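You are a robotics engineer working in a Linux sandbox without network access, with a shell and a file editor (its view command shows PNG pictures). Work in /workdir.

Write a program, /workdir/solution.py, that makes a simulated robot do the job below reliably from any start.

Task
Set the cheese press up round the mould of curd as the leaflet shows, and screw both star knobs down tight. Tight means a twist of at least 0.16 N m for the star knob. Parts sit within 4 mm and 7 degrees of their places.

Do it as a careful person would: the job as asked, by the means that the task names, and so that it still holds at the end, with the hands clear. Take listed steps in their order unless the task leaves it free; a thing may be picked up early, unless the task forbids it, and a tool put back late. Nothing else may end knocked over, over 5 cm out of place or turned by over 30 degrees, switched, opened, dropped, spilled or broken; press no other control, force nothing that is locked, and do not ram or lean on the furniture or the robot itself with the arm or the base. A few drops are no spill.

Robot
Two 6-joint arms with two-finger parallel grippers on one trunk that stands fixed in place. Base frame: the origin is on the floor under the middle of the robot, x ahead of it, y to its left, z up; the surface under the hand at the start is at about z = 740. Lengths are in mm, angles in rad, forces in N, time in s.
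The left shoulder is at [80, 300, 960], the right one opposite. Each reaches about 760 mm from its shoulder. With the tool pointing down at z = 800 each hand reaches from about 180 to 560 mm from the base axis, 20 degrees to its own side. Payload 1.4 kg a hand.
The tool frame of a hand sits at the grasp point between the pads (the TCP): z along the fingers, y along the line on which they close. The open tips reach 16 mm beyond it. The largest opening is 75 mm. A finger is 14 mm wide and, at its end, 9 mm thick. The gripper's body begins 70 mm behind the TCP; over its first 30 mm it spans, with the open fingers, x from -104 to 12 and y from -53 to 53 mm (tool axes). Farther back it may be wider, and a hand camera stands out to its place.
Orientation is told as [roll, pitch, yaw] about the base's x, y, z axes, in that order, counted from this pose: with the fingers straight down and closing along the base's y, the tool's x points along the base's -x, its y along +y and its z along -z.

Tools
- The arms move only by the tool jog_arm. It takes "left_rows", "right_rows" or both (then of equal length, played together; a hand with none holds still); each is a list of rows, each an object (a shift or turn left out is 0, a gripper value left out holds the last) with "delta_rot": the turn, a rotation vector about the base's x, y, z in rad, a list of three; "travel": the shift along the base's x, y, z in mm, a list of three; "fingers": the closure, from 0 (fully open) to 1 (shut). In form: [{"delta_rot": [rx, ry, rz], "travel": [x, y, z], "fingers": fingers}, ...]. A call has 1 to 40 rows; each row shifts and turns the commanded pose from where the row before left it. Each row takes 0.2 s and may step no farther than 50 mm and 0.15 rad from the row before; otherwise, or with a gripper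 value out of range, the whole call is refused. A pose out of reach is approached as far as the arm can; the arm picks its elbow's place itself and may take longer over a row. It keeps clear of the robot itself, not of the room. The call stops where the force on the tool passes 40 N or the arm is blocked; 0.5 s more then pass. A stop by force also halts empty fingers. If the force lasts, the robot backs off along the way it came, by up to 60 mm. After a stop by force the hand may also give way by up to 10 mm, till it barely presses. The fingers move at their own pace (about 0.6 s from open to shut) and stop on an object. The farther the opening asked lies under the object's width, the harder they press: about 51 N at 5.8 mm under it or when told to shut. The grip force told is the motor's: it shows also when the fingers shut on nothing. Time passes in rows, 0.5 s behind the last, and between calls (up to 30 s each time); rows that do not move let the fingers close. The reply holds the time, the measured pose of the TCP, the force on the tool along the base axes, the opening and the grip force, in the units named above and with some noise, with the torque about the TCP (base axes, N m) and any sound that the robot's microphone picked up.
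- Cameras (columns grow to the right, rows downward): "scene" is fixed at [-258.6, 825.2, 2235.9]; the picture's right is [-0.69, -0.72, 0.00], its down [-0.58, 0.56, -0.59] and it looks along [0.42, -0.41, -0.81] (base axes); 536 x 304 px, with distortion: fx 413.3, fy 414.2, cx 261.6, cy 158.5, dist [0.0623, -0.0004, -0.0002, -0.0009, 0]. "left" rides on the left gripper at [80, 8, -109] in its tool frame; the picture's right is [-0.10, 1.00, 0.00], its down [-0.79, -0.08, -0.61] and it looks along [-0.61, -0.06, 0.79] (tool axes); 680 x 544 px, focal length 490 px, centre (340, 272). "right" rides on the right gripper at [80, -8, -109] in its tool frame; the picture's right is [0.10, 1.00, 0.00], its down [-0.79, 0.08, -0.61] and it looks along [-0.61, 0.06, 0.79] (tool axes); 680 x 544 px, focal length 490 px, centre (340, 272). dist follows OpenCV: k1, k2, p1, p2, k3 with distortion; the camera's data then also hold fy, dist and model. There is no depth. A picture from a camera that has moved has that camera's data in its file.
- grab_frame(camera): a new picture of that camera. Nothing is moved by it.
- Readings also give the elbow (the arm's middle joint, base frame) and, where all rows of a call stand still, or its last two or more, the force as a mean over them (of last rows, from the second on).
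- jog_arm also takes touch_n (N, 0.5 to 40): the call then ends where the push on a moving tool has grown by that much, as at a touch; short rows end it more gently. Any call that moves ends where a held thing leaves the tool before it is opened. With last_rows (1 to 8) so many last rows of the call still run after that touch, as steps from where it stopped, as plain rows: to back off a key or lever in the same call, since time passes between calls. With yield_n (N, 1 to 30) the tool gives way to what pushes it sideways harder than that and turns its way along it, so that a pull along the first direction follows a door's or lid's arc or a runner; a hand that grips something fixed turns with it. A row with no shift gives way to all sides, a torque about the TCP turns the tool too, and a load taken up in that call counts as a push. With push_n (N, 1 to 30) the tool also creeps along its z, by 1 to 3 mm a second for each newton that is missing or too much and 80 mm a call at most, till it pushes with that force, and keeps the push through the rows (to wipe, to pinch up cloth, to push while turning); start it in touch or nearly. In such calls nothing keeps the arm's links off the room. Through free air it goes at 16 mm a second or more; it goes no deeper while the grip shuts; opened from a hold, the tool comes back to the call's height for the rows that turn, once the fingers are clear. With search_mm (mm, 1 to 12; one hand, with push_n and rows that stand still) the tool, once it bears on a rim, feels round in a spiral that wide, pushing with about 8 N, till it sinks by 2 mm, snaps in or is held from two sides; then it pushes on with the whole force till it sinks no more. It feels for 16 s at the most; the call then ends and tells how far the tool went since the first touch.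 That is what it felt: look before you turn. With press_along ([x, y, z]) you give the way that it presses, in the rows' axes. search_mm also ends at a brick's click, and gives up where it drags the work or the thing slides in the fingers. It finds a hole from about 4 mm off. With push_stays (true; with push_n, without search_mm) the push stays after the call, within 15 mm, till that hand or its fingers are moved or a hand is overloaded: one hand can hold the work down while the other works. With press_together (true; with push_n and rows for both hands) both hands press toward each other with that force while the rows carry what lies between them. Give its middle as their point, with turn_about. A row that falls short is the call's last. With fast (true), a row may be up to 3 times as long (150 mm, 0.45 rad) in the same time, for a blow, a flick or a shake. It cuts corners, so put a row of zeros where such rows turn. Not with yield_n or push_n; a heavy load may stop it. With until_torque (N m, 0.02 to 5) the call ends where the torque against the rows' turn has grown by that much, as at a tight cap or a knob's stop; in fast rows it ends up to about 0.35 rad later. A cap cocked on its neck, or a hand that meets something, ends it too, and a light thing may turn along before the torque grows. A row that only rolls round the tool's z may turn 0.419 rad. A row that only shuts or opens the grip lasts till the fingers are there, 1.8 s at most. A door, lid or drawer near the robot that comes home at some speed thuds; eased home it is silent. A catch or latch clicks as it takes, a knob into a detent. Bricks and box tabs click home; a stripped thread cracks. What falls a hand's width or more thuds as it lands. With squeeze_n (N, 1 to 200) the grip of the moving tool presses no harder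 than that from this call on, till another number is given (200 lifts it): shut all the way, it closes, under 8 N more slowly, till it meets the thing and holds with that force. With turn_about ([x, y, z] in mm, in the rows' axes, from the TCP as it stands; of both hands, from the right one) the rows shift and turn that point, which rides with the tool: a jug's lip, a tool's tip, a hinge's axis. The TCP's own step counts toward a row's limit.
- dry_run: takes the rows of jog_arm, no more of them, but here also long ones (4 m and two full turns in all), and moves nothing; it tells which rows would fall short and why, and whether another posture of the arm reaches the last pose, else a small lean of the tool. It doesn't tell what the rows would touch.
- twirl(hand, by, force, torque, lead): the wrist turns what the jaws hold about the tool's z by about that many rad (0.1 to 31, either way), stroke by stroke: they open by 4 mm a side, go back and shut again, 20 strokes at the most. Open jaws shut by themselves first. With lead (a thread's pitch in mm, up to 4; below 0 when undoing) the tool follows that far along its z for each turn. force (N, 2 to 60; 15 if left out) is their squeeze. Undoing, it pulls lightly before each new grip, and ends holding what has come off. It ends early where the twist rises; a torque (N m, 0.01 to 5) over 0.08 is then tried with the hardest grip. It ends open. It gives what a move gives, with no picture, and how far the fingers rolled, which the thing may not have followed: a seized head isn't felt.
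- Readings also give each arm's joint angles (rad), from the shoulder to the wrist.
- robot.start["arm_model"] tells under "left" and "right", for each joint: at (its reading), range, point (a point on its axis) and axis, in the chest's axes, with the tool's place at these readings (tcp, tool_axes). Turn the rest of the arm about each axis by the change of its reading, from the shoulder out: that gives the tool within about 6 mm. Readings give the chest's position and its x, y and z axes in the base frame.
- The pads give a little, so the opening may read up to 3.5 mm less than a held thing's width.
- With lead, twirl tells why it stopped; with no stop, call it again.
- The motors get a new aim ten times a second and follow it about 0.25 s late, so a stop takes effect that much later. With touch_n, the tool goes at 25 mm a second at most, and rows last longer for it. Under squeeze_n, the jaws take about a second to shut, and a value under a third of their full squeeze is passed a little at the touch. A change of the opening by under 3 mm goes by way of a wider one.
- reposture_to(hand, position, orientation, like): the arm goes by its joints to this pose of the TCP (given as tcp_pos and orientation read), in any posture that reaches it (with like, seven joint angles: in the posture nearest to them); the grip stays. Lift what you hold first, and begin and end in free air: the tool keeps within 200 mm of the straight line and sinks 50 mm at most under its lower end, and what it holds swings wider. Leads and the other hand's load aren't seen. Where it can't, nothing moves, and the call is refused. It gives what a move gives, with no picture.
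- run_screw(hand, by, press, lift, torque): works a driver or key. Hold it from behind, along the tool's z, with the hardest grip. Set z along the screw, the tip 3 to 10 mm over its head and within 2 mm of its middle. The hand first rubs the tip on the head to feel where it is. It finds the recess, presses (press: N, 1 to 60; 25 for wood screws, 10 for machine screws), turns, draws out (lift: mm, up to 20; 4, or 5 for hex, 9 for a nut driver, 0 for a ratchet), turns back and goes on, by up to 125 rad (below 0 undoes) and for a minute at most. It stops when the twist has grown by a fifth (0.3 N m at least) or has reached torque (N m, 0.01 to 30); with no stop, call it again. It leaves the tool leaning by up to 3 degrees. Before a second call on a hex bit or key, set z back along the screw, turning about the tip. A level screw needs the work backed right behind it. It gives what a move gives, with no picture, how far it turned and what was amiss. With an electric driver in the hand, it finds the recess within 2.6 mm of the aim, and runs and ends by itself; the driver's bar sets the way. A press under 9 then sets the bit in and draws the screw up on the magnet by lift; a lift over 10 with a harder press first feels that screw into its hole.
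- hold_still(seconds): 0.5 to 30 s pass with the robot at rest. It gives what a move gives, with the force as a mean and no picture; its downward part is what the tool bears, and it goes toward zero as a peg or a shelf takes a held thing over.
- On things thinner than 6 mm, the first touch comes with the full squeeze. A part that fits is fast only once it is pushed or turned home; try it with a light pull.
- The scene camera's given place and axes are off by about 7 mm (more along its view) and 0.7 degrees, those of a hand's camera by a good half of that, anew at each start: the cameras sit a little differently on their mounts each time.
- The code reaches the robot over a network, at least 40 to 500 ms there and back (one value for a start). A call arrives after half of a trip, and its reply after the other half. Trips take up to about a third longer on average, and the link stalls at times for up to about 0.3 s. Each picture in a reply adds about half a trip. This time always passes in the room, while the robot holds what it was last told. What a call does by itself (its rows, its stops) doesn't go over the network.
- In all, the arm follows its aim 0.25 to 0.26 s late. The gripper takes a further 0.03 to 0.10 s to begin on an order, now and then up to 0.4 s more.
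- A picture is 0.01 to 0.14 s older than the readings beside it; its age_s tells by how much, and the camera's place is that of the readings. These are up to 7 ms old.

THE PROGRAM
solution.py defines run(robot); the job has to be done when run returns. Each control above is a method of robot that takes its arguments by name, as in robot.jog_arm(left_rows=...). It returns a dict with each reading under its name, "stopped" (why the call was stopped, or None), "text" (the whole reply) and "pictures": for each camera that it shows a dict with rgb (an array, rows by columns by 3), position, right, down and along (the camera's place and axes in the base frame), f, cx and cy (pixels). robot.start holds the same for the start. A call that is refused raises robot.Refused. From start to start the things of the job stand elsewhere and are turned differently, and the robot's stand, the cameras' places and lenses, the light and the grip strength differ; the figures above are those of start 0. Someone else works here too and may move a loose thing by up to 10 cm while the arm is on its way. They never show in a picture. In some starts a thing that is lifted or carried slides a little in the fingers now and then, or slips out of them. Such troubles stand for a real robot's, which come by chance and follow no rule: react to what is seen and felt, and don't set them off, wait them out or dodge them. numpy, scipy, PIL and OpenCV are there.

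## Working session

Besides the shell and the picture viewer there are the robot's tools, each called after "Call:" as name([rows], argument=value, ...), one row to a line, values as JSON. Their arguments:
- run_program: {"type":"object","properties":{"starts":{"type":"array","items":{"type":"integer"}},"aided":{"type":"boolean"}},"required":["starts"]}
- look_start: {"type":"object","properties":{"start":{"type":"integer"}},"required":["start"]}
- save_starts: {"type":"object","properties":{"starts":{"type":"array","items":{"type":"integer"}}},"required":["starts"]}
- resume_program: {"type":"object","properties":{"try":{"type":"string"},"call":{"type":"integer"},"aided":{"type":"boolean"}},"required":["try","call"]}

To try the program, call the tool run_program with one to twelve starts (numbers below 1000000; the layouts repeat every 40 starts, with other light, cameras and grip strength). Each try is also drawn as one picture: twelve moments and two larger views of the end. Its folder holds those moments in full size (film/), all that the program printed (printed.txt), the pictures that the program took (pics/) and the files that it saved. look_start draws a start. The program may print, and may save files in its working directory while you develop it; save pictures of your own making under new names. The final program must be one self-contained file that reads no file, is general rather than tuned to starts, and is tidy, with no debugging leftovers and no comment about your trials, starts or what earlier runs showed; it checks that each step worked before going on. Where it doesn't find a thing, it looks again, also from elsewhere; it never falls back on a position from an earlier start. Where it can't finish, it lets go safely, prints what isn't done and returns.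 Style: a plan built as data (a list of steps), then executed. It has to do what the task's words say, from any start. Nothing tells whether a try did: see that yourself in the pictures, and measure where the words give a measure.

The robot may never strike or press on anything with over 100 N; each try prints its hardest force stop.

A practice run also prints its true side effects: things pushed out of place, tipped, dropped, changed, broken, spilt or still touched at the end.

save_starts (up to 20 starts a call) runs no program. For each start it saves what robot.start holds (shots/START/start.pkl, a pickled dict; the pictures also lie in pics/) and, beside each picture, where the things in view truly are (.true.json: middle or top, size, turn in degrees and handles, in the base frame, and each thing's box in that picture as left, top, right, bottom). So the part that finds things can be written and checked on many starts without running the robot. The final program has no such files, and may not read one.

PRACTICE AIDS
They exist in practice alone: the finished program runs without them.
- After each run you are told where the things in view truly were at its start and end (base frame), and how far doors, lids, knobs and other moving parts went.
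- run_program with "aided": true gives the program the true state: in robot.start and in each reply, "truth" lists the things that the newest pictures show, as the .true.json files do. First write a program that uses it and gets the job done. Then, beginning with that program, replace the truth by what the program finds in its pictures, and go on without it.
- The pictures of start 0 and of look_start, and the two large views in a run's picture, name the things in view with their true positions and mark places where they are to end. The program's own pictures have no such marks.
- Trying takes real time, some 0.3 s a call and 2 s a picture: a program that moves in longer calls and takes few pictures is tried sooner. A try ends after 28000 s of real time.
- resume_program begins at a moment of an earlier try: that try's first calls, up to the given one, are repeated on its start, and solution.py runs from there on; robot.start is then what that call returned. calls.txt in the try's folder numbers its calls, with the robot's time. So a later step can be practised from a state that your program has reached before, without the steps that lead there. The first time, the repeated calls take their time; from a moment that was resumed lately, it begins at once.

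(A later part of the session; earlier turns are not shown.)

```bash
cd /workdir; cat src/i_hand.py src/j_job.py
```

```text
# ---------------------------------------------------------------- one arm

class Hand:
    """An arm with its gripper and camera. Its poses are those that the tool truly has."""

    def __init__(self, robot, side, room):
        self.robot, self.side, self.room = robot, side, room
        self.note(robot.start)
        self.model = ArmModel(side, self.joints)
        self.grey = table_grey(robot.start["pictures"][side]["rgb"])
        self.load = self.held = None  # the thing in the grip, and its pose in the tool's frame
        self.rest = Pose(np.array([330, 390 * SIDES[side], 1010.0]), tool_axes(0, 20 * DEG))

    def note(self, reply):
        axes = Rotation.from_euler("xyz", reply[self.side + "_orientation"]).as_matrix() @ FINGERS_DOWN
        self.reading = Pose(np.array(reply[self.side + "_tcp_pos"], float), axes)
        self.joints, self.opening = joints_for(self.side, self.reading), reply[self.side + "_gripper_width"]

    @property
    def pose(self):
        return self.model.true_tool(self.joints)

    def view_of(self, picture):
        return View(picture, self.model, self.joints, self.opening, self.grey)

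    def look(self):
        return self.view_of(self.robot.grab_frame(camera=self.side)["pictures"][self.side])

    def jog(self, rows, **options):
        """Plays rows; returns why they were stopped, if they were."""
        for first in range(0, len(rows), 40):
            reply = self.robot.jog_arm(**{self.side + "_rows": rows[first:first + 40]}, **options)
            self.note(reply)
            if self.load and (self.opening < 0.4 * self.load.part.width or "left the tool" in (reply["stopped"] or "")):
                self.lose_load()
            if reply["stopped"]:
                return reply["stopped"]
        return None

    def lose_load(self):
        thing, self.load = self.load, None
        self.room.things.remove(thing)
        self.room.lost[thing.part] = (self.pose @ self.held).p * [1, 1, 0] + UP * TABLE
        raise Trouble(f"the {thing.part.name} slipped out of the {self.side} hand")

    def rows(self, poses, since=None):
        """Rows through the poses. They count from where the tool is, which makes up for its lag, or from since."""
        aims = forward(self.side, self.model.joints(stacked([since or self.pose, *poses])))[0]
        return [{"travel": (aims.p[k + 1] - aims.p[k]).tolist(), "delta_rot": rotvec(aims.R[k + 1] @ aims.R[k].T).tolist()}
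                for k in range(len(poses))]

    def push(self, *corners, step=30, **options):
        """Moves through the corners; returns why it stopped early, if it did."""
        poses = [pose for a, b in zip([self.pose, *corners], corners) for pose in [*a.way_to(b, step, 0.11), b]]
        return self.jog(self.rows(poses), **options)

    def sweep(self, arc, opening, pace=0.14, **options):
        """Sets the fingers and follows an arc from its first pose on; returns why it stopped early, if it did."""
        poses = [pose for a, b in zip(arc, arc[1:]) for pose in a.way_to(b, 30, pace)]
        return self.jog([{"fingers": 1 - opening / 75}, *self.rows(poses, arc[0]), {}], **options)

    def off(self, pose):
        return np.linalg.norm(pose.p - self.pose.p)

    def move(self, *corners, **options):
        """Moves through free air."""
        stopped = self.push(*corners, **options)
        if not stopped and self.off(corners[-1]) > 7:
            self.push(corners[-1], touch_n=14)
        if stopped or self.off(corners[-1]) > 10:
            raise Trouble(f"the {self.side} hand was stopped: {stopped or 'something is in its way'}")

    def settle(self, pose, within):
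        for _ in range(2):
            if self.off(pose) > within:
                self.move(pose)

    def open_to(self, opening, **options):
        return self.jog([{"fingers": 1 - opening / 75}, {}], **options)

    def travel(self, goal, opening=None):
        """Takes the hand and its load to a pose by a way that touches nothing."""
        balls = hand_balls(self.side, self.opening)
        if self.load:
            balls = with_load(balls, self.load.part, self.held)
        corners = route(self.model, self.pose, goal, balls, self.room.obstacles(self.load) + [TABLE_TOP])
        if not corners:
            raise Trouble(f"the {self.side} hand has no clear way")
        self.move(*corners, step=25 if self.load else 38)
        if opening is not None and abs(opening - self.opening) > 1:
            self.open_to(opening)

    def look_at(self, point, yaw, tilt, distance, roll=0.0, without=None):
        """A view of a point, as near as may be from the wished direction; None if the arm has none."""
        for tool in islice(viewpoints(self.model, self.room, point, yaw, tilt, distance, roll, without), 3):
            try:
                self.travel(tool, 75)
                return self.look()
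            except Trouble:
                continue
        return None

    def park(self):
        if self.off(self.rest) > 30:
            self.travel(self.rest)


# ---------------------------------------------------------------- the job

def rod_name(at):
    return {0: "", 1: " on the left rod", -1: " on the right rod"}[np.sign(at[1])]


@dataclass
class Fit:
    """A step that brings one part to its place, given in the press's frame."""
    part: Part
    seat: float  # the height of its underside when it is home
    entry: float  # the height from which on it is guided
    at: tuple = (0, 0)
    on: Part = None  # the part that centres it, if that is not the press itself
    yaw: float = 0.0

    def __str__(self):
        return f"fit the {self.part.name}{rod_name(self.at)}"

    def attempt(self, job):
        return job.bring(self)


@dataclass
class Tighten:
    """A step that screws one knob down."""
    at: tuple
    seat: float = 199.5
    pitch: float = 2.1
    torque: float = 0.3

    def __str__(self):
        return f"tighten the knob{rod_name(self.at)}"

    def attempt(self, job):
        return job.screw_down(self)


PLAN = [
    Fit(TRAY, seat=22, entry=36),
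    Fit(MOULD, seat=27, entry=45, on=TRAY),
    Fit(FOLLOWER, seat=80, entry=105, on=MOULD),
    Fit(BLOCK, seat=91, entry=126, on=FOLLOWER),
    Fit(BAR, seat=133, entry=ROD_TOP, yaw=90 * DEG),
    *[Fit(SPRING, seat=151, entry=ROD_TOP, at=at) for at in RODS],
    *[Fit(COLLAR, seat=183, entry=ROD_TOP, at=at) for at in RODS],
    *[Fit(KNOB, seat=209, entry=ROD_TOP + 1, at=at) for at in RODS],
    *[Tighten(at) for at in RODS],
]
PARTS = (MOULD, TRAY, BAR, FOLLOWER, BLOCK, KNOB, COLLAR, SPRING)
# Heading toward the robot's middle, tilt and roll (all in degrees), and distance
PRESS_VIEWS = [(35, 20, 0, 420), (0, 20, 0, 380), (65, 10, 0, 360), (35, 35, 20, 350), (20, 5, -25, 350),
               (70, 30, -15, 400), (50, 25, 10, 470)]
# Points of the table in the press's frame, y toward the hand's own side
SURVEY = [(-60, 200), (110, 230), (110, 360), (-70, 360), (-150, 40)]


def tool_for(hand, near, goal):
    """The tool pose, turned about like near, that holds the load upright at goal."""
    axes = near.R @ hand.held.R
    yaw = heading(turn(np.cross(axes[:, 2], UP)) @ axes[:, 0])
    if hand.load.part is BAR:
        yaw += wrap(heading(goal.R[:, 0]) - yaw, np.pi)
    return Pose(goal.p, yawed(yaw)) @ hand.held.inverse()


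class Job:
    def __init__(self, robot):
        self.robot, self.room = robot, Room()
        self.hands = {side: Hand(robot, side, self.room) for side in SIDES}
        self.models = {side: hand.model for side, hand in self.hands.items()}

    def use(self, side):
        """The hand of one side, with the other one out of its way."""
        for hand in self.hands.values():
            if hand.side != side:
                hand.park()
        return self.hands[side]

    # ---- finding things

    def get_bearings(self):
        """Finds the press and the leaflet, and calibrates both arms on the press."""
        room, models, sightings = self.room, list(self.models.values()), []
        first_views = {side: hand.view_of(self.robot.start["pictures"][side]) for side, hand in self.hands.items()}
        for hand in self.hands.values():
            hand.move(Pose(hand.pose.p + UP * 115, tool_axes(heading(-hand.pose.R[:, 0]), 18 * DEG)))
        for side in SIDES:
            hand, count = self.use(side), 0
            fingers = [sight_fingers(first_views[side])]
            for yaw, tilt, roll, distance in PRESS_VIEWS:
                middle = room.press.p if room.press else np.array([480, 0, TABLE])
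                view = count < 5 and hand.look_at(middle + UP * 22, -SIDES[side] * yaw * DEG, tilt * DEG, distance,
                                                  SIDES[side] * roll * DEG)
                if view:
                    fingers += [sight_fingers(view)] if sum(map(bool, fingers)) < 2 else []
                    view.place()
                    rough = find_board(view) or room.press
                    seen = rough and sight_press(view, rough)
                    if seen:
                        sightings, count = sightings + [seen] + [found for found in fingers if found
                                                                 and found not in sightings], count + 1
                        room.press, misses = calibrate(models, sightings, room.press or rough)
            if count < 3 or not any(fingers):
                raise Trouble(f"the {side} camera did not find the press and its own fingers")
        room.press = calibrate(models, [seen for seen, miss in zip(sightings, misses) if miss < 3.5], room.press)[0]
        views = [seen.view for seen in sightings if seen.of_press]
        for view in views:
            view.place()
        frontal = sorted(views, key=lambda view: -view.camera.R[0, 2])[:3]
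        room.fixtures = [STAND, Body(PRESS, room.press), Body(NEIGHBOURS, room.press),
                         Body(LEAFLET, find_leaflet(frontal, room.press))]
        for view in views[::2]:
            self.scan(view)

    def missing(self, part):
        wanted = sum(isinstance(step, Fit) and step.part is part for step in PLAN)
        return wanted - sum(thing.part is part for thing in self.room.things)

    def scan(self, view):
        for part in PARTS:
            if self.missing(part) > 0 or self.room.loose(part):
                self.room.update(view, part)

    def survey(self, done=lambda: False, swing=0.0):
        """Looks over the table on both sides of the press, from above all that may stand there."""
        for side in sorted(SIDES, key=lambda side: -self.hands[side].off(self.hands[side].rest)):
            for x, y in SURVEY:
                if not done():
                    point = self.room.press.world([x, y * SIDES[side], 20])
                    self.room.fixtures.append(UNSEEN_PARTS)
                    try:
                        view = self.use(side).look_at(point, heading(point - arm_base(side)) + swing, 5 * DEG, 330)
                    finally:
                        self.room.fixtures.pop()
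                    if view:
                        self.scan(view)

    def look_closely(self, point, distance, without=None):
        side = "left" if point[1] + 0.3 * self.room.press.p[1] > 0 else "right"
        view = self.use(side).look_at(point, heading(point - arm_base(side)), 5 * DEG, distance, without=without)
        if view:
            self.scan(view)

    def find(self, step):
        """The loose thing for a step, freshly measured from close by."""
        part, room = step.part, self.room
        if part in room.lost:
            self.look_closely(room.lost.pop(part), 320)
        for swing in (0, 40, -40, 0):
            if not room.loose(part):
                self.survey(lambda: room.loose(part), swing * DEG)
            if room.loose(part):
                thing = min(room.loose(part), key=lambda thing: thing.doubt * 20 - np.sign(step.at[1]) * thing.pose.p[1])
                if thing.pose.p[2] < TABLE + 10:
                    self.look_closely(thing.pose.p + UP * part.height / 2, 220 + part.radius, thing)
                if thing in room.things:
                    return thing
        raise Trouble(f"no {part.name} was found")

    # ---- measuring at close range

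    def sight_load(self, hand, view):
        """Measures how the load sits in the fingers, where it may have slid or swung; tells whether it was seen."""
        part, others = hand.load.part, self.room.in_sight(hand.load)
        pose, frame, matches = view.tool @ hand.held, Pose(view.tool.world(PAD), view.tool.R), []
        for drop, shift, swing in ((0, 4, 0.06), (10, 10, 0.2)):
            spread = np.array([shift, 1, shift, 0.03, swing, 0.03])
            matches.append(fit_widely(view, Body(part.shape, pose.shifted(-UP * drop)), spread, others, frame))
            if matches[-1].score > 0.6:
                break
        best = max(matches, key=lambda match: match.score - 0.06 * (match is not matches[0]))
        if best.score > 0.4:
            hand.held = view.tool.inverse() @ best.pose
        return best.score > 0.4

    def sight_assembly(self, view, before=()):
        """How the press appears to be moved in a view, which is how far the arm's model is off there."""
        match = fit(view, Body(Group(self.room.assembly()), ORIGIN), [1.5, 1.5, 1.5, 0.005, 0.005, 0.005], before,
                    view.camera, blurs=(6, 4, 2.5, 1.5, 1, 1))
        return match.pose if match.score > 0.35 else ORIGIN

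    def sight_placed(self, view, thing, guesses):
        """The pose in the room of a thing that is at or near one of the guessed poses; None if it is not seen."""
        part, spread = thing.part, [2.5, 2.5, 3, 0.03, 0.03, 0.1 if thing.part.period else 1e-3]
        shift = self.sight_assembly(view, [Body(part.shape, guesses[0])])
        bodies = [Body(part.shape, shift @ guess) for guess in guesses]
        others = [Body(body.shape, shift @ body.pose) for body in self.room.in_sight(thing)]
        best = max((fit(view, body, spread, others) for body in bodies), key=lambda match: match.merit)
        return shift.inverse() @ best.pose if best.score > 0.4 and best.samples > 30 else None

    # ---- handling things

    def take(self, hand, thing, option):
        """Grips a thing and lifts it a little; tells whether it sits well in the fingers."""
        part, planned = thing.part, thing.pose
        hand.travel(option.tool.shifted(option.way_out), wide_open(part))
        for doubt in (7, 3):
            pose = match_part(hand.look().between_fingers(), part, thing.pose, self.room.in_sight(thing), doubt)
            if not pose or np.linalg.norm(pose.p - thing.pose.p) > 9:
                hand.move(option.tool.shifted(option.way_out))
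                self.room.lost[part] = thing.pose.p
                raise Trouble(f"the {part.name} is not where it was")
            thing.pose, tool = pose, option.tool.shifted(pose.p - planned.p)
            if 0 < part.period <= np.pi:
                tool = tool.swung(wrap(rotvec(pose.R @ planned.R.T)[2], part.period), pose.p)
            if hand.off(tool) > 20:
                hand.move(tool.shifted(0.7 * option.way_out), tool, step=10)
            else:
                hand.settle(tool, 1.6)
        hand.open_to(0, squeeze_n=200)
        if not 0.4 * part.width < hand.opening < part.width + 6:
            hand.open_to(wide_open(part))
            hand.move(option.tool.shifted(option.way_out))
            raise Trouble(f"the fingers missed the {part.name}")
        hand.load, hand.held = thing, hand.pose.inverse() @ thing.pose
        gripped = hand.held.local(PAD)
        hand.push(hand.pose.shifted(UP * 27), step=10)
        return self.sight_load(hand, hand.look().between_fingers()) and hand.held.local(PAD)[2] - gripped[2] < 7

    def lower(self, hand, near, goal, rise):
        """Lines the load up over goal by sight and lowers it by rise; returns the height at which it is held up."""
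        for height in (6, 3):
            view = hand.look().between_fingers()
            self.sight_load(hand, view)
            load = Body(hand.load.part.shape, view.tool @ hand.held)
            tool = tool_for(hand, near, self.sight_assembly(view, [load]) @ goal)
            if load.pose.p[2] < goal.p[2] + rise + 2:
                hand.move(hand.pose.shifted(UP * (goal.p[2] + rise + HOVER - load.pose.p[2])))
            hand.move(tool.shifted(UP * (rise + height)))
        hand.move(tool.shifted(UP * (rise + 1)))
        for force in (8, 12):
            if hand.pose.p[2] - tool.p[2] > 2.5:
                hand.push(tool.shifted(-UP * 12), step=4, touch_n=force)
        return hand.pose.p[2] - tool.p[2]

    def feel_for_fit(self, hand):
        """Rubs a load that rests on a rim round till it sinks in; returns how far it sank."""
        before = hand.pose.p[2]
        hand.jog([{}] * 3, push_n=8, press_along=[0, 0, -1], search_mm=5)
        return before - hand.pose.p[2]

    def let_go(self, hand, way_out):
        thing, hand.load = hand.load, None
        thing.pose = hand.pose @ hand.held
        hand.open_to(KNOB_OPEN if thing.part is KNOB else just_open(thing.part))
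        hand.move(hand.pose.shifted(way_out), step=12)

    def option_for(self, hand, goal, rise):
        """The best way to leave the load at goal, as it now sits in the fingers."""
        return best_option(hand.model, self.room, hand.load, goal, hand.held.inverse(), rise + HOVER, False)

    def set_down(self, hand, spot, option):
        """Leaves the load at a spot where it stands freely."""
        hand.travel(tool_for(hand, option.tool, spot).shifted(UP * 16))
        self.sight_load(hand, hand.look().between_fingers())
        tool = tool_for(hand, option.tool, spot)
        hand.move(tool.shifted(UP * 8))
        for force in (7, 10):
            if hand.pose.p[2] - tool.p[2] > 2.5:
                hand.push(tool.shifted(-UP * 12), step=4, touch_n=force)
        self.let_go(hand, option.way_out)

    def insert(self, hand, goal, rise, option):
        """Lowers the load into its place and lets go of it."""
        near, slides_home = option.tool, rise > 25 and hand.load.part in (BAR, SPRING, COLLAR)
        enough = rise - 8 if slides_home else 4.5
        hand.travel(tool_for(hand, near, goal).shifted(UP * (rise + HOVER)))
        for attempt in range(3):
            left = self.lower(hand, near, goal, rise)
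            if left < enough or (attempt and left - self.feel_for_fit(hand) < enough):
                return self.let_go(hand, option.way_out)
            hand.move(tool_for(hand, near, goal).shifted(UP * (rise + HOVER)), step=10)
        raise Trouble(f"the {hand.load.part.name} does not go in")

    def start_thread(self, hand, goal, rise, option):
        """Sets a knob on its rod, gives it a first turn and lets go once a light pull shows that it has caught."""
        near = tool_for(hand, option.tool, goal)
        facing = heading(near.R[:, 1]) - np.pi / 2
        grip = upright(*goal.p, facing).inverse() @ near
        yaws = turning_room(hand.model, self.room.obstacles(hand.load), goal.p, grip)
        if len(yaws) < 5:
            raise Trouble(f"the {hand.side} hand has no room to turn the knob")
        arc = [upright(*goal.p, yaw) @ grip for yaw in yaws[max(len(yaws) // 2 - 5, 0):][:11]]
        for attempt in range(4):
            hand.travel(tool_for(hand, arc[0], goal).shifted(UP * (rise + HOVER)))
            if self.lower(hand, arc[0], goal, rise) > 1.5 and attempt:
                self.feel_for_fit(hand)
            start, axis = hand.pose, (hand.pose @ hand.held).p
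            hand.sweep([start] + [start.swung(-k * 7.5 * DEG, axis).shifted(-UP * 4) for k in range(len(arc))], 0)
            seated = hand.pose
            hand.push(seated.shifted(UP * 20), step=4, touch_n=7)
            if hand.pose.p[2] - seated.p[2] < 4:
                return self.let_go(hand, -hand.pose.R[:, 2] * 40)
        raise Trouble("the knob does not catch the thread")

    def confirm(self, hand, thing, goal):
        """Looks whether a thing that was let go sits at goal."""
        part, yaw = thing.part, heading(thing.pose.R[:, 0])
        guesses = [upright(*goal.p, yaw + spin) for spin in np.arange(0, 6.28, 0.785 if part is SPRING else 7)]
        guesses += [guesses[0].shifted(UP * 7), thing.pose]
        pose = self.sight_placed(hand.look().between_fingers(), thing, guesses)
        for tilt in (25, 45):
            view = not pose and hand.look_at(goal.p + UP * part.height, heading(goal.p - arm_base(hand.side)),
                                             tilt * DEG, 230, without=thing)
            pose = pose or (view and self.sight_placed(view, thing, guesses))
        if not pose:
            self.room.things.remove(thing)
            self.room.lost[part] = goal.p * [1, 1, 0] + UP * TABLE
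            raise Trouble(f"the {part.name} is not seen in its place")
        thing.pose = pose
        thing.fitted = np.linalg.norm(pose.p - goal.p) < 4.2 and lean(pose.R) < 6 * DEG
        if not thing.fitted:
            raise Trouble(f"the {part.name} does not sit right")

    def goal_of(self, step):
        goal = self.room.press @ upright(*step.at, step.seat, step.yaw)
        for thing in self.room.things:
            if thing.fitted and thing.part is step.on:
                goal.p[:2] = (goal.p[:2] + thing.pose.p[:2]) / 2
        return goal

    def bring(self, step):
        """Carries a part one stage on its way; tells whether it is in its place now."""
        goal, rise, thing = self.goal_of(step), step.entry - step.seat, self.find(step)
        carry, end = plan_carry(self.models, self.room, thing, goal, rise + HOVER)
        if not carry:
            thing.doubt += 3
            raise Trouble(f"no hand can bring the {step.part.name} to its place")
        hand = self.use(carry.side)
        if not self.take(hand, thing, carry.take):
            raise Trouble(f"the {step.part.name} has slid in the fingers")
        if end is not goal:
            self.set_down(hand, end, self.option_for(hand, end, 8) or carry.leave)
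            return False
        option = self.option_for(hand, goal, rise) or carry.leave
        (self.start_thread if step.part is KNOB else self.insert)(hand, goal, rise, option)
        self.confirm(hand, thing, goal)
        return True

    # ---- screwing

    def sight_knob(self, hand, knob):
        """Measures a knob's height on its rod; returns its place as this hand sees it."""
        view = hand.look().between_fingers()
        guesses = [upright(*knob.pose.p - UP * sink, yaw * DEG) for yaw in (0, 15, 30, 45) for sink in (0, 3)]
        knob.fitted = False
        pose = self.sight_placed(view, knob, guesses)
        shift = self.sight_assembly(view, [knob.body])
        knob.fitted = True
        if pose:
            knob.pose = upright(*pose.p, heading(pose.R[:, 0]))
        return shift.world(knob.pose.p)

    def screw_down(self, step):
        """Turns a knob stroke by stroke till it is down on its collar and twice stops the hand with the full torque."""
        seat = self.room.press.world([*step.at, step.seat])
        knob = min((thing for thing in self.room.things if thing.part is KNOB and thing.fitted),
                   key=lambda thing: np.linalg.norm(thing.pose.p - seat))
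        side, grip, yaws = plan_strokes(self.models, self.room, knob)
        if not yaws:
            raise Trouble("no hand has room to turn the knob")
        hand, stalls, advance = self.use(side), 0, step.pitch * (yaws[0] - yaws[-1]) / (2 * np.pi)
        hand.travel(upright(*knob.pose.p + UP * 20, yaws[0]) @ grip, KNOB_OPEN)
        for stroke in range(int(24 / advance)):
            if stroke % 3 == 0 or stalls:
                place = self.sight_knob(hand, knob)
            left = knob.pose.p[2] - seat[2]
            if stalls >= 2 and left < 2:
                hand.move(hand.pose.shifted(UP * 22))
                return True
            arc = [upright(*place, yaw) @ grip for yaw in yaws]
            hand.settle(arc[0], 2.2)
            stopped = hand.sweep(arc, 0, 0.07 if left < 2.5 else 0.14, until_torque=step.torque, squeeze_n=30)
            if stopped:
                turned_to = np.argmin([hand.off(pose) + np.linalg.norm(pose.R - hand.pose.R) * 100 for pose in arc])
                arc = [*arc[:max(turned_to, 1)], hand.pose]
            else:
                place, knob.pose = place - UP * advance, knob.pose.shifted(-UP * min(advance, max(left, 0)))
            stalls = stalls + 1 if stopped and "torque" in stopped else 0
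            hand.sweep(arc[::-1], KNOB_OPEN)
        raise Trouble("the knob does not come tight")

    # ---- the steps

    def put_back(self):
        """Sets whatever a hand still holds down where it came from, or else on a free spot."""
        for hand in self.hands.values():
            if hand.load:
                home = upright(*hand.load.pose.p, heading(hand.load.pose.R[:, 0]))
                for spot in [home, *free_spots(self.room, hand.load, home)]:
                    option = hand.load and self.option_for(hand, spot, 8)
                    if option:
                        with suppress(Trouble):
                            self.set_down(hand, spot, option)

    def do(self, step):
        for _ in range(8):
            try:
                if step.attempt(self):
                    return
            except Trouble as trouble:
                print(f"While trying to {step}: {trouble}.")
                self.put_back()
        raise Trouble(f"it was not possible to {step}")

    def stand_back(self):
        self.put_back()
        for hand in self.hands.values():
            with suppress(Trouble):
                hand.park()


def run(robot):
    job, done = Job(robot), 0
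    try:
        job.get_bearings()
        job.survey()
        for step in PLAN:
            job.do(step)
            done += 1
    except Trouble as trouble:
        print(f"Giving up: {trouble}. Not done: {'; '.join(map(str, PLAN[done:]))}.")
    job.stand_back()
```

```bash
cd /workdir; cat src/d_vision.py src/e_calib.py src/f_find.py
```

```text
# ---------------------------------------------------------------- pictures

EDGE_CONTRAST = 2.0
OPPONENT_COLOURS = np.array([[33, 34, 33], [110, -110, 0], [55, 55, -110]], np.float32)


def sample(image, pixels):
    pixels = np.asarray(pixels, np.float32)
    if pixels.ndim == 2:
        return sample(image, pixels[:, None])[:, 0]
    return cv2.remap(image, pixels[..., 0], pixels[..., 1], cv2.INTER_LINEAR)


def table_grey(rgb):
    """The colour of the bare table in a picture that shows much of it."""
    colours = rgb[::4, ::4].reshape(-1, 3) + 4.0
    colours = colours[(colours.mean(1) > 70) & (colours.mean(1) < 235)]
    tints, tint = np.log(colours[:, [0, 2]] / colours[:, [1]]), np.array([0.03, -0.04])
    for spread in (0.15, 0.1, 0.06):
        near = np.linalg.norm(tints - tint, axis=1) < spread
        tint = np.median(tints[near], axis=0)
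    return np.median(colours[near, 1]) * np.exp([tint[0], 0, tint[1]])


def in_colour(hsv, colour):
    low, high = np.array(colour).T
    return ((hsv >= low) & (hsv <= high)).all(-1)


class View:
    """A hand camera's picture, with the readings that place it."""

    def __init__(self, picture, model, joints, opening, grey):
        self.model, self.joints, self.opening = model, joints, opening
        self.focal, self.centre = picture["f"], np.array([picture["cx"], picture["cy"]]) - 0.5
        balanced = (picture["rgb"] / grey).astype(np.float32)
        self.hsv = cv2.cvtColor(cv2.blur(balanced, (3, 3)), cv2.COLOR_RGB2HSV)
        self.tones = cv2.transform(np.sqrt(cv2.GaussianBlur(balanced, (0, 0), 0.7) + 0.05), OPPONENT_COLOURS)
        self.place()

    def place(self, margin=4):
        """Takes the camera's pose from the arm's model and masks the gripper."""
        self.tool = self.model.true_tool(self.joints)
        self.camera = self.tool @ self.model.mount
        covered = np.zeros(self.hsv.shape[:2], np.uint8)
        for piece in gripper_pieces(self.model.side, self.opening):
            hull = cv2.convexHull(self.project(self.tool.world(piece)).round().astype(np.int32))
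            cv2.fillConvexPoly(covered, hull, 1)
        covered[-30:] = 1
        self.free = 1 - cv2.dilate(covered, np.ones((2 * margin + 1,) * 2, np.uint8)).astype(np.float32)
        self.in_front = []

    def between_fingers(self):
        """The same view for a thing in the grip, which may stand before the fingers as well as behind them."""
        view = copy(self)
        view.free = np.ones_like(self.free)
        pieces = gripper_pieces(self.model.side, self.opening + 3)
        view.in_front = [Body(Shape([Hull(piece) for piece in pieces], []), self.tool)]
        return view

    def project(self, points, camera=None):
        ahead = (camera or self.camera).local(points)
        return self.focal * ahead[..., :2] / np.maximum(ahead[..., 2:], 1) + self.centre

    def on_level(self, pixels, z):
        """Where the rays of these pixels meet the height z."""
        flat = (np.asarray(pixels, float) - self.centre) / self.focal
        rays = np.concatenate([flat, np.ones_like(flat[..., :1])], axis=-1) @ self.camera.R.T
        return self.camera.p + rays * (z - self.camera.p[2]) / np.minimum(rays[..., 2:], -1e-3)

    def shows(self, points, others=()):
        seen = sample(self.free, self.project(points)) > 0.99
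        for body in (*others, *self.in_front):
            seen &= ~body.hides(self.camera.p, points)
        return seen

    def outline(self, body, others=()):
        """The body's edge samples in sight: points, pixels, normals in the picture, weights."""
        edges = body.shape.edges(body.pose.local(self.camera.p))
        edges = edges[self.shows(body.pose.world(edges[:, :3]), [body, *others])]
        points = body.pose.world(edges[:, :3])
        pixels = self.project(points)
        along = self.project(points + 0.1 * edges[:, 3:6] @ body.pose.R.T) - pixels
        return points, pixels, unit(along[:, ::-1] * [-1, 1] + 1e-12), edges[:, 6]

    def nearest_edges(self, pixels, normals, blur):
        """How far along each normal the likeliest edge lies, and how clear it is (0 to 1)."""
        reach = np.ceil(2.5 * blur) + 1
        offsets = np.arange(-reach, reach + 0.1, 0.5)
        lines = pixels[:, None] + offsets[:, None] * normals[:, None]
        beside = (normals[:, ::-1] * [1, -1])[:, None]
        tones = sum(sample(self.tones, lines + k * beside) for k in (-1.5, 0, 1.5)) / 3
        step = np.linalg.norm(tones[:, 2:] - tones[:, :-2], axis=2)
        before, middle, after = step[:, :-2], step[:, 1:-1], step[:, 2:]
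        peaks = (middle >= before) & (middle > after) & (sample(self.free, lines)[:, 2:-2] > 0.99)
        clear = peaks * middle ** 2 / (middle ** 2 + EDGE_CONTRAST ** 2)
        fine = offsets[2:-2] + 0.25 * np.clip((before - after) / np.minimum(before - 2 * middle + after, -1e-6), -1, 1)
        best = np.arange(len(pixels)), (clear * np.exp(-0.5 * (offsets[2:-2] / (1.5 * blur)) ** 2)).argmax(1)
        return fine[best], clear[best]

    def on_edges(self, pixels, normals, weights, blur=1.0):
        """For each try (a column of pixels), the share of an outline that lies on edges."""
        slopes = [cv2.GaussianBlur(cv2.Sobel(self.tones, -1, k, 1 - k, scale=blur ** 0.5 / 8), (0, 0), blur)
                  for k in (1, 0)]
        step = sum(sample(slope, pixels) * normals[:, k, None, None] for k, slope in enumerate(slopes))
        step, counted = (step ** 2).sum(2), sample(self.free, pixels) * weights[:, None]
        return (counted * step / (step + EDGE_CONTRAST ** 2)).sum(0) / (counted.sum(0) + 0.15 * weights.sum())

    def best_shift(self, body, reach, others=(), colour=None):
        """The body's pose shifted across the view, by up to reach pixels, to lie best on edges and on its colour."""
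        points, pixels, normals, weights = self.outline(body, others)
        if len(points) < 6:
            return body.pose
        shifts = np.array(list(product(np.arange(-reach, reach + 1, 2.0), repeat=2)))
        score = self.on_edges(pixels[:, None] + shifts, normals, weights)
        if colour:
            within = (0.9 * pixels + 0.1 * pixels.mean(0))[:, None] + shifts
            score += 0.5 * sample(in_colour(self.hsv, colour).astype(np.float32), within).mean(0)
        depth = self.camera.local(points)[:, 2].mean()
        return body.pose.shifted(self.camera.R[:, :2] @ shifts[score.argmax()] * depth / self.focal)


@dataclass
class Match:
    pose: Pose
    score: float  # the share of the outline in sight that lies on edges
    samples: int  # how much of the outline is in sight
    stray: float = 0.0  # how unlikely the pose was beforehand

    @property
    def merit(self):
        return self.score - 0.008 * self.stray


def fit(view, body, spread, others=(), frame=None, blurs=(5, 3.5, 2.5, 1.5, 1, 1), start=None):
    """Lays a body's outline on a picture's edges.

    spread tells how far the body may be off: three shifts and three turns in frame (the base's axes at the
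    body if left out). The search begins at the pose start.
    """
    frame = frame or Pose(body.pose.p, np.eye(3))
    first = frame.inverse() @ (start or body.pose) @ body.pose.inverse() @ frame
    prior, x = np.diag(np.maximum(spread, 1e-6) ** -2.0), np.r_[first.p, rotvec(first.R)]

    def moved():
        return frame @ Pose(x[:3], turn(x[3:])) @ frame.inverse() @ body.pose

    for blur in blurs:
        points, pixels, normals, weights = view.outline(Body(body.shape, moved()), others)
        if len(points) < 6:
            return Match(body.pose, 0.0, 0)
        gaps, clear = view.nearest_edges(pixels, normals, blur)
        slope = np.stack([((view.project(points + 0.01 * axis) - pixels) * normals).sum(1) * 100
                          for axis in frame.R.T], axis=1)
        slope, change = np.c_[slope, np.cross(frame.local(points) - x[:3], slope)], np.zeros(6)
        for tolerance in (1, 0.7, 0.5, 0.5):
            trust = weights * clear / (1 + ((gaps - slope @ change) / (tolerance * blur)) ** 2) ** 2 / (2 * blur) ** 2
            change = np.linalg.solve(slope.T @ (slope * trust[:, None]) + prior, slope.T @ (trust * gaps) - prior @ x)
        x = x + change
    agrees = np.abs(gaps - slope @ change) < 1.2
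    return Match(moved(), float((weights * clear * agrees).sum() / weights.sum()), len(points), x @ prior @ x)


def fit_widely(view, body, spread, others, frame):
    """Like fit, for a body that may be off by much more than the width of its edges."""
    points, _, normals, weights = view.outline(body, others)
    if len(points) < 6:
        return Match(body.pose, 0.0, 0)
    moves = np.random.default_rng(0).normal(size=(6000, 6)) * spread
    turns = Rotation.from_rotvec(moves[:, 3:]).as_matrix()
    tried = frame.world(np.einsum("mij,nj->nmi", turns, frame.local(points)) + moves[:, :3])
    likely = view.on_edges(view.project(tried), normals, weights, 2.5) - 0.004 * ((moves / spread) ** 2).sum(1)
    guesses = [frame @ Pose(moves[k, :3], turns[k]) @ frame.inverse() @ body.pose for k in np.argsort(-likely)[:6]]
    return max((fit(view, body, spread, others, frame, start=guess) for guess in [body.pose, *guesses]),
               key=lambda match: match.merit)


# ---------------------------------------------------------------- calibration on the press

@dataclass(eq=False)
class Sighting:
    """Pixels at which a view shows known points of the press, or of the fingers."""
    view: View
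    points: np.ndarray
    pixels: np.ndarray
    of_press: bool


def sighting(view, body, frame, of_press):
    points, pixels = view.outline(body)[:2]
    some = np.linspace(0, len(points) - 1, 24).astype(int)
    return Sighting(view, frame.local(points[some]), pixels[some], of_press)


def sight_fingers(view):
    """Finds the open fingers in a picture; None if they are not plain to see."""
    view.free[:] = 1
    fingers = Body(finger_shape(view.opening), view.tool)
    matches = []
    for depth in (-8, -4, 0, 4, 8):
        start = view.best_shift(Body(fingers.shape, view.tool.shifted(view.camera.R[:, 2] * depth)), 44)
        matches.append(fit(view, fingers, [8, 8, 8, 0.004, 0.004, 0.004], start=start))
    best = max(matches, key=lambda match: match.score)
    return sighting(view, Body(fingers.shape, best.pose), best.pose, False) if best.score > 0.7 else None


def find_board(view):
    """The rough pose of the press, from the patch of pale wood that is most like its board."""
    wood = cv2.morphologyEx(in_colour(view.hsv, PALE_WOOD).astype(np.uint8), cv2.MORPH_OPEN, np.ones((5, 5)))
    grid = np.stack(np.meshgrid(np.arange(150, 850, 4.0), np.arange(-500, 500, 4.0), TABLE + BOARD[2]), -1)[:, :, 0]
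    votes = sample((2 * wood.astype(np.float32) - 1) * view.free, view.project(grid))
    around = np.stack(np.meshgrid(*[np.arange(-136, 137, 4.0)] * 2, 0.0), -1)[:, :, 0]
    best, pose = 700, None
    for yaw in np.arange(-30, 31, 2) * DEG:
        board = (np.abs(around @ yawed(yaw)) < BOARD + 2).all(-1).astype(np.float32)
        total = cv2.filter2D(votes, -1, board, borderType=cv2.BORDER_CONSTANT)
        if total.max() > best:
            best, pose = total.max(), upright(*grid.reshape(-1, 3)[total.argmax(), :2], yaw=yaw)
    return pose


def snap_to_studs(view, pose):
    """Corrects a rough pose of the press by the pegs and screws that dot its board."""
    wood = cv2.morphologyEx(in_colour(view.hsv, PALE_WOOD).astype(np.uint8), cv2.MORPH_OPEN, np.ones((2, 2)))
    count, labels, stats, centres = cv2.connectedComponentsWithStats(1 - wood, connectivity=4)
    dots = {True: [], False: []}
    for k in np.flatnonzero((stats[:, 4] > 15) & (stats[:, 4] < 900)):
        scale = view.focal / np.linalg.norm(view.on_level(centres[k], TABLE + BOARD[2]) - view.camera.p)
        if 12 < stats[k, 4] / scale ** 2 < 170 and stats[k, 2:4].max() < 20 * scale:
            saturation, value = np.median(view.hsv[labels == k], axis=0)[1:]
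            dots[bool(value < 0.65 and saturation > 0.3)].append(centres[k])
    studs = [((*at, BOARD[2] + 5), True) for at in PEGS] + [((*at, BOARD[2]), False) for at in SCREWS]
    spread, x = np.array([15, 15, 12, 0.07, 0.07, 0.07]), np.zeros(6)

    def moved(x):
        return Pose(pose.p + x[:3], turn(x[3:]) @ pose.R)

    for gate in (24, 14, 6):
        pairs = []
        for stud, dark in studs:
            place = moved(x).world(stud)
            gaps = [np.linalg.norm(view.on_level(dot, place[2]) - place) for dot in dots[dark]]
            if min(gaps, default=gate) < gate:
                pairs.append((stud, dots[dark][np.argmin(gaps)]))
        if len(pairs) < 3:
            break
        points, pixels = map(np.array, zip(*pairs))
        x = least_squares(lambda x: np.r_[(view.project(moved(x).world(points)) - pixels).ravel(), x / spread],
                          x, loss="soft_l1", x_scale=spread).x
    return moved(x)


def sight_press(view, rough):
    """Finds the press in a picture, near a rough pose; None if it is not plain to see."""
    best = max((fit(view, Body(PRESS, pose), [10, 10, 10, 0.07, 0.07, 0.07])
                for pose in (snap_to_studs(view, rough), rough)), key=lambda match: match.score)
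    return sighting(view, Body(PRESS, best.pose), best.pose, True) if best.score > 0.74 and best.samples > 110 else None


def calibrate(models, sightings, press):
    """Sets the arms' errors so that all sightings agree; returns the press's pose and each sighting's miss."""
    size = len(ArmModel.SPREAD)

    def misses(x):
        for k, model in enumerate(models):
            model.set_errors(x[3 + k * size:3 + (k + 1) * size].copy())
        result = []
        for seen in sightings:
            tool = seen.view.model.true_tool(seen.view.joints)
            frame = upright(x[0], x[1], yaw=x[2]) if seen.of_press else tool
            result.append(seen.view.project(frame.world(seen.points), tool @ seen.view.model.mount) - seen.pixels)
        return np.array(result)

    spread = np.concatenate([[200, 200, 0.5]] + [ArmModel.SPREAD] * len(models))
    start = np.concatenate([[*press.p[:2], heading(press.R[:, 0])]] + [model.errors for model in models])
    expected = np.r_[start[:3], np.zeros(size * len(models))]
    noise = np.array([4.0 if seen.of_press else 1.0 for seen in sightings])[:, None, None]
    x = least_squares(lambda x: np.r_[(misses(x) / noise).ravel(), (x - expected) / spread], start,
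                      x_scale=spread, loss="soft_l1", f_scale=1.5, ftol=1e-4).x
    return upright(x[0], x[1], yaw=x[2]), np.sqrt((misses(x) ** 2).sum(2).mean(1))


def find_leaflet(views, press):
    """The pose of the leaflet that stands behind the press."""
    shifts = np.array(list(product(np.arange(60, 150, 2.5), np.arange(-280, 281, 2.5), [0]))) @ press.R.T
    tries = []
    for yaw in np.arange(-6, 7, 1.5) * DEG:
        sheet, total = press @ upright(0, 0, 0, yaw) @ LEAFLET_LEAN, 0
        points, along = sheet.world(LEAFLET.marks[::2, :3]), LEAFLET.marks[::2, 3:6] @ sheet.R.T
        for view in views:
            middle = points + shifts.mean(0)
            normals = unit((view.project(middle + along) - view.project(middle))[:, ::-1] * [-1, 1] + 1e-9)
            total = total + view.on_edges(view.project(points[:, None] + shifts), normals, np.ones(len(points)))
        tries.append((total.max(), sheet.shifted(shifts[total.argmax()])))
    return max(tries, key=lambda entry: entry[0])[1]


# ---------------------------------------------------------------- finding parts

GRID = 3.0
TABLE_GRID = np.stack(np.meshgrid(np.arange(150, 880, GRID), np.arange(-640, 640, GRID), TABLE), -1)[:, :, 0]


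def colour_spots(view, part, others):
    """Rough poses of patches on the table that have the part's colour and size, the likeliest first."""
    length, width, height = part.patch
    pixels = view.project(TABLE_GRID + UP * height)
    seen = sample(view.free, pixels)
    coloured = sample(in_colour(view.hsv, part.colour).astype(np.float32), pixels) * seen
    reach = GRID * np.ceil((length + 24) / GRID)
    around = np.stack(np.meshgrid(*[np.arange(-reach, reach + 1, GRID)] * 2, 0.0), -1)[:, :, 0]
    yaws, scores = np.arange(0, 180, 4 if length > width else 180) * DEG, []
    for yaw in yaws:
        if length > width:
            beyond = (np.abs(around @ yawed(yaw))[..., :2] - [length, width]).max(-1)
        else:
            beyond = np.linalg.norm(around, axis=-1) - width
        inside, rim = beyond < 0, (beyond > 4) & (beyond < 14 + height / 4)
        kernel = (inside / inside.sum() - 0.9 * rim / rim.sum()).astype(np.float32)
        scores.append(cv2.filter2D(coloured, -1, kernel, borderType=cv2.BORDER_CONSTANT))
    score, spots = np.max(scores, axis=0), []
    for _ in range(10):
        cell = np.unravel_index(score.argmax(), score.shape)
        if score[cell] < 0.3:
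            break
        spot = Pose(TABLE_GRID[cell], yawed(yaws[np.argmax([s[cell] for s in scores])]))
        score[np.linalg.norm(TABLE_GRID - spot.p, axis=-1) < length + 12] = 0
        if not any(body.hides(view.camera.p, spot.p[None] + UP * height)[0] for body in others):
            spots.append(spot)
    return spots


def colour_fill(view, part, pose):
    """How much more of the part's colour there is within its outline than just outside."""
    pixels = view.project(pose.world(part.shape.edges(pose.local(view.camera.p))[:, :3]))
    inside = cv2.fillConvexPoly(np.zeros(view.free.shape, np.uint8), cv2.convexHull(pixels.round().astype(np.int32)), 1)
    outside = cv2.dilate(inside, np.ones((15, 15))) - cv2.dilate(inside, np.ones((5, 5)))
    shares = [in_colour(view.hsv[zone * view.free > 0], part.colour) for zone in (inside, outside)]
    return shares[0].sum() / (len(shares[0]) + 1) - shares[1].sum() / (len(shares[1]) + 1)


def share_in_sight(view, body, others):
    """How much of a body's outline is neither hidden by other things nor outside the picture."""
    points = body.pose.world(body.shape.edges(body.pose.local(view.camera.p))[:, :3])
    return view.shows(points[~body.hides(view.camera.p, points)], others).mean()


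def match_part(view, part, rough, others, doubt=12.0):
    """The pose of a resting part that lies within about doubt of a rough one; None if it is not there."""
    reach = min(2 * np.ceil(0.7 * doubt * view.focal / np.linalg.norm(rough.p - view.camera.p)), 40)
    spread, matches, guesses = [doubt, doubt, 1.5, 0.003, 0.003, 0.1], [], [rough]
    if part is BAR:
        guesses += [rough @ upright(doubt * k, 0, 0) for k in (-1.3, -0.65, 0.65, 1.3)]
    elif part.period and doubt > 4:
        count = 8 if part is SPRING else 4
        guesses += [rough.swung(part.period * k / count, rough.p) for k in range(1, count)]
    for guess in guesses:
        body = Body(part.shape, guess)
        starts = (guess, view.best_shift(body, reach, others, part.colour))
        matches += [fit(view, body, spread, others, start=start) for start in starts]
    fill, best = max(((colour_fill(view, part, match.pose), match) for match in matches),
                     key=lambda entry: entry[1].score + 0.4 * entry[0])
    return best.pose if best.score > 0.42 and best.score + (0.4 if part is MOULD else fill) > 1 else None
```

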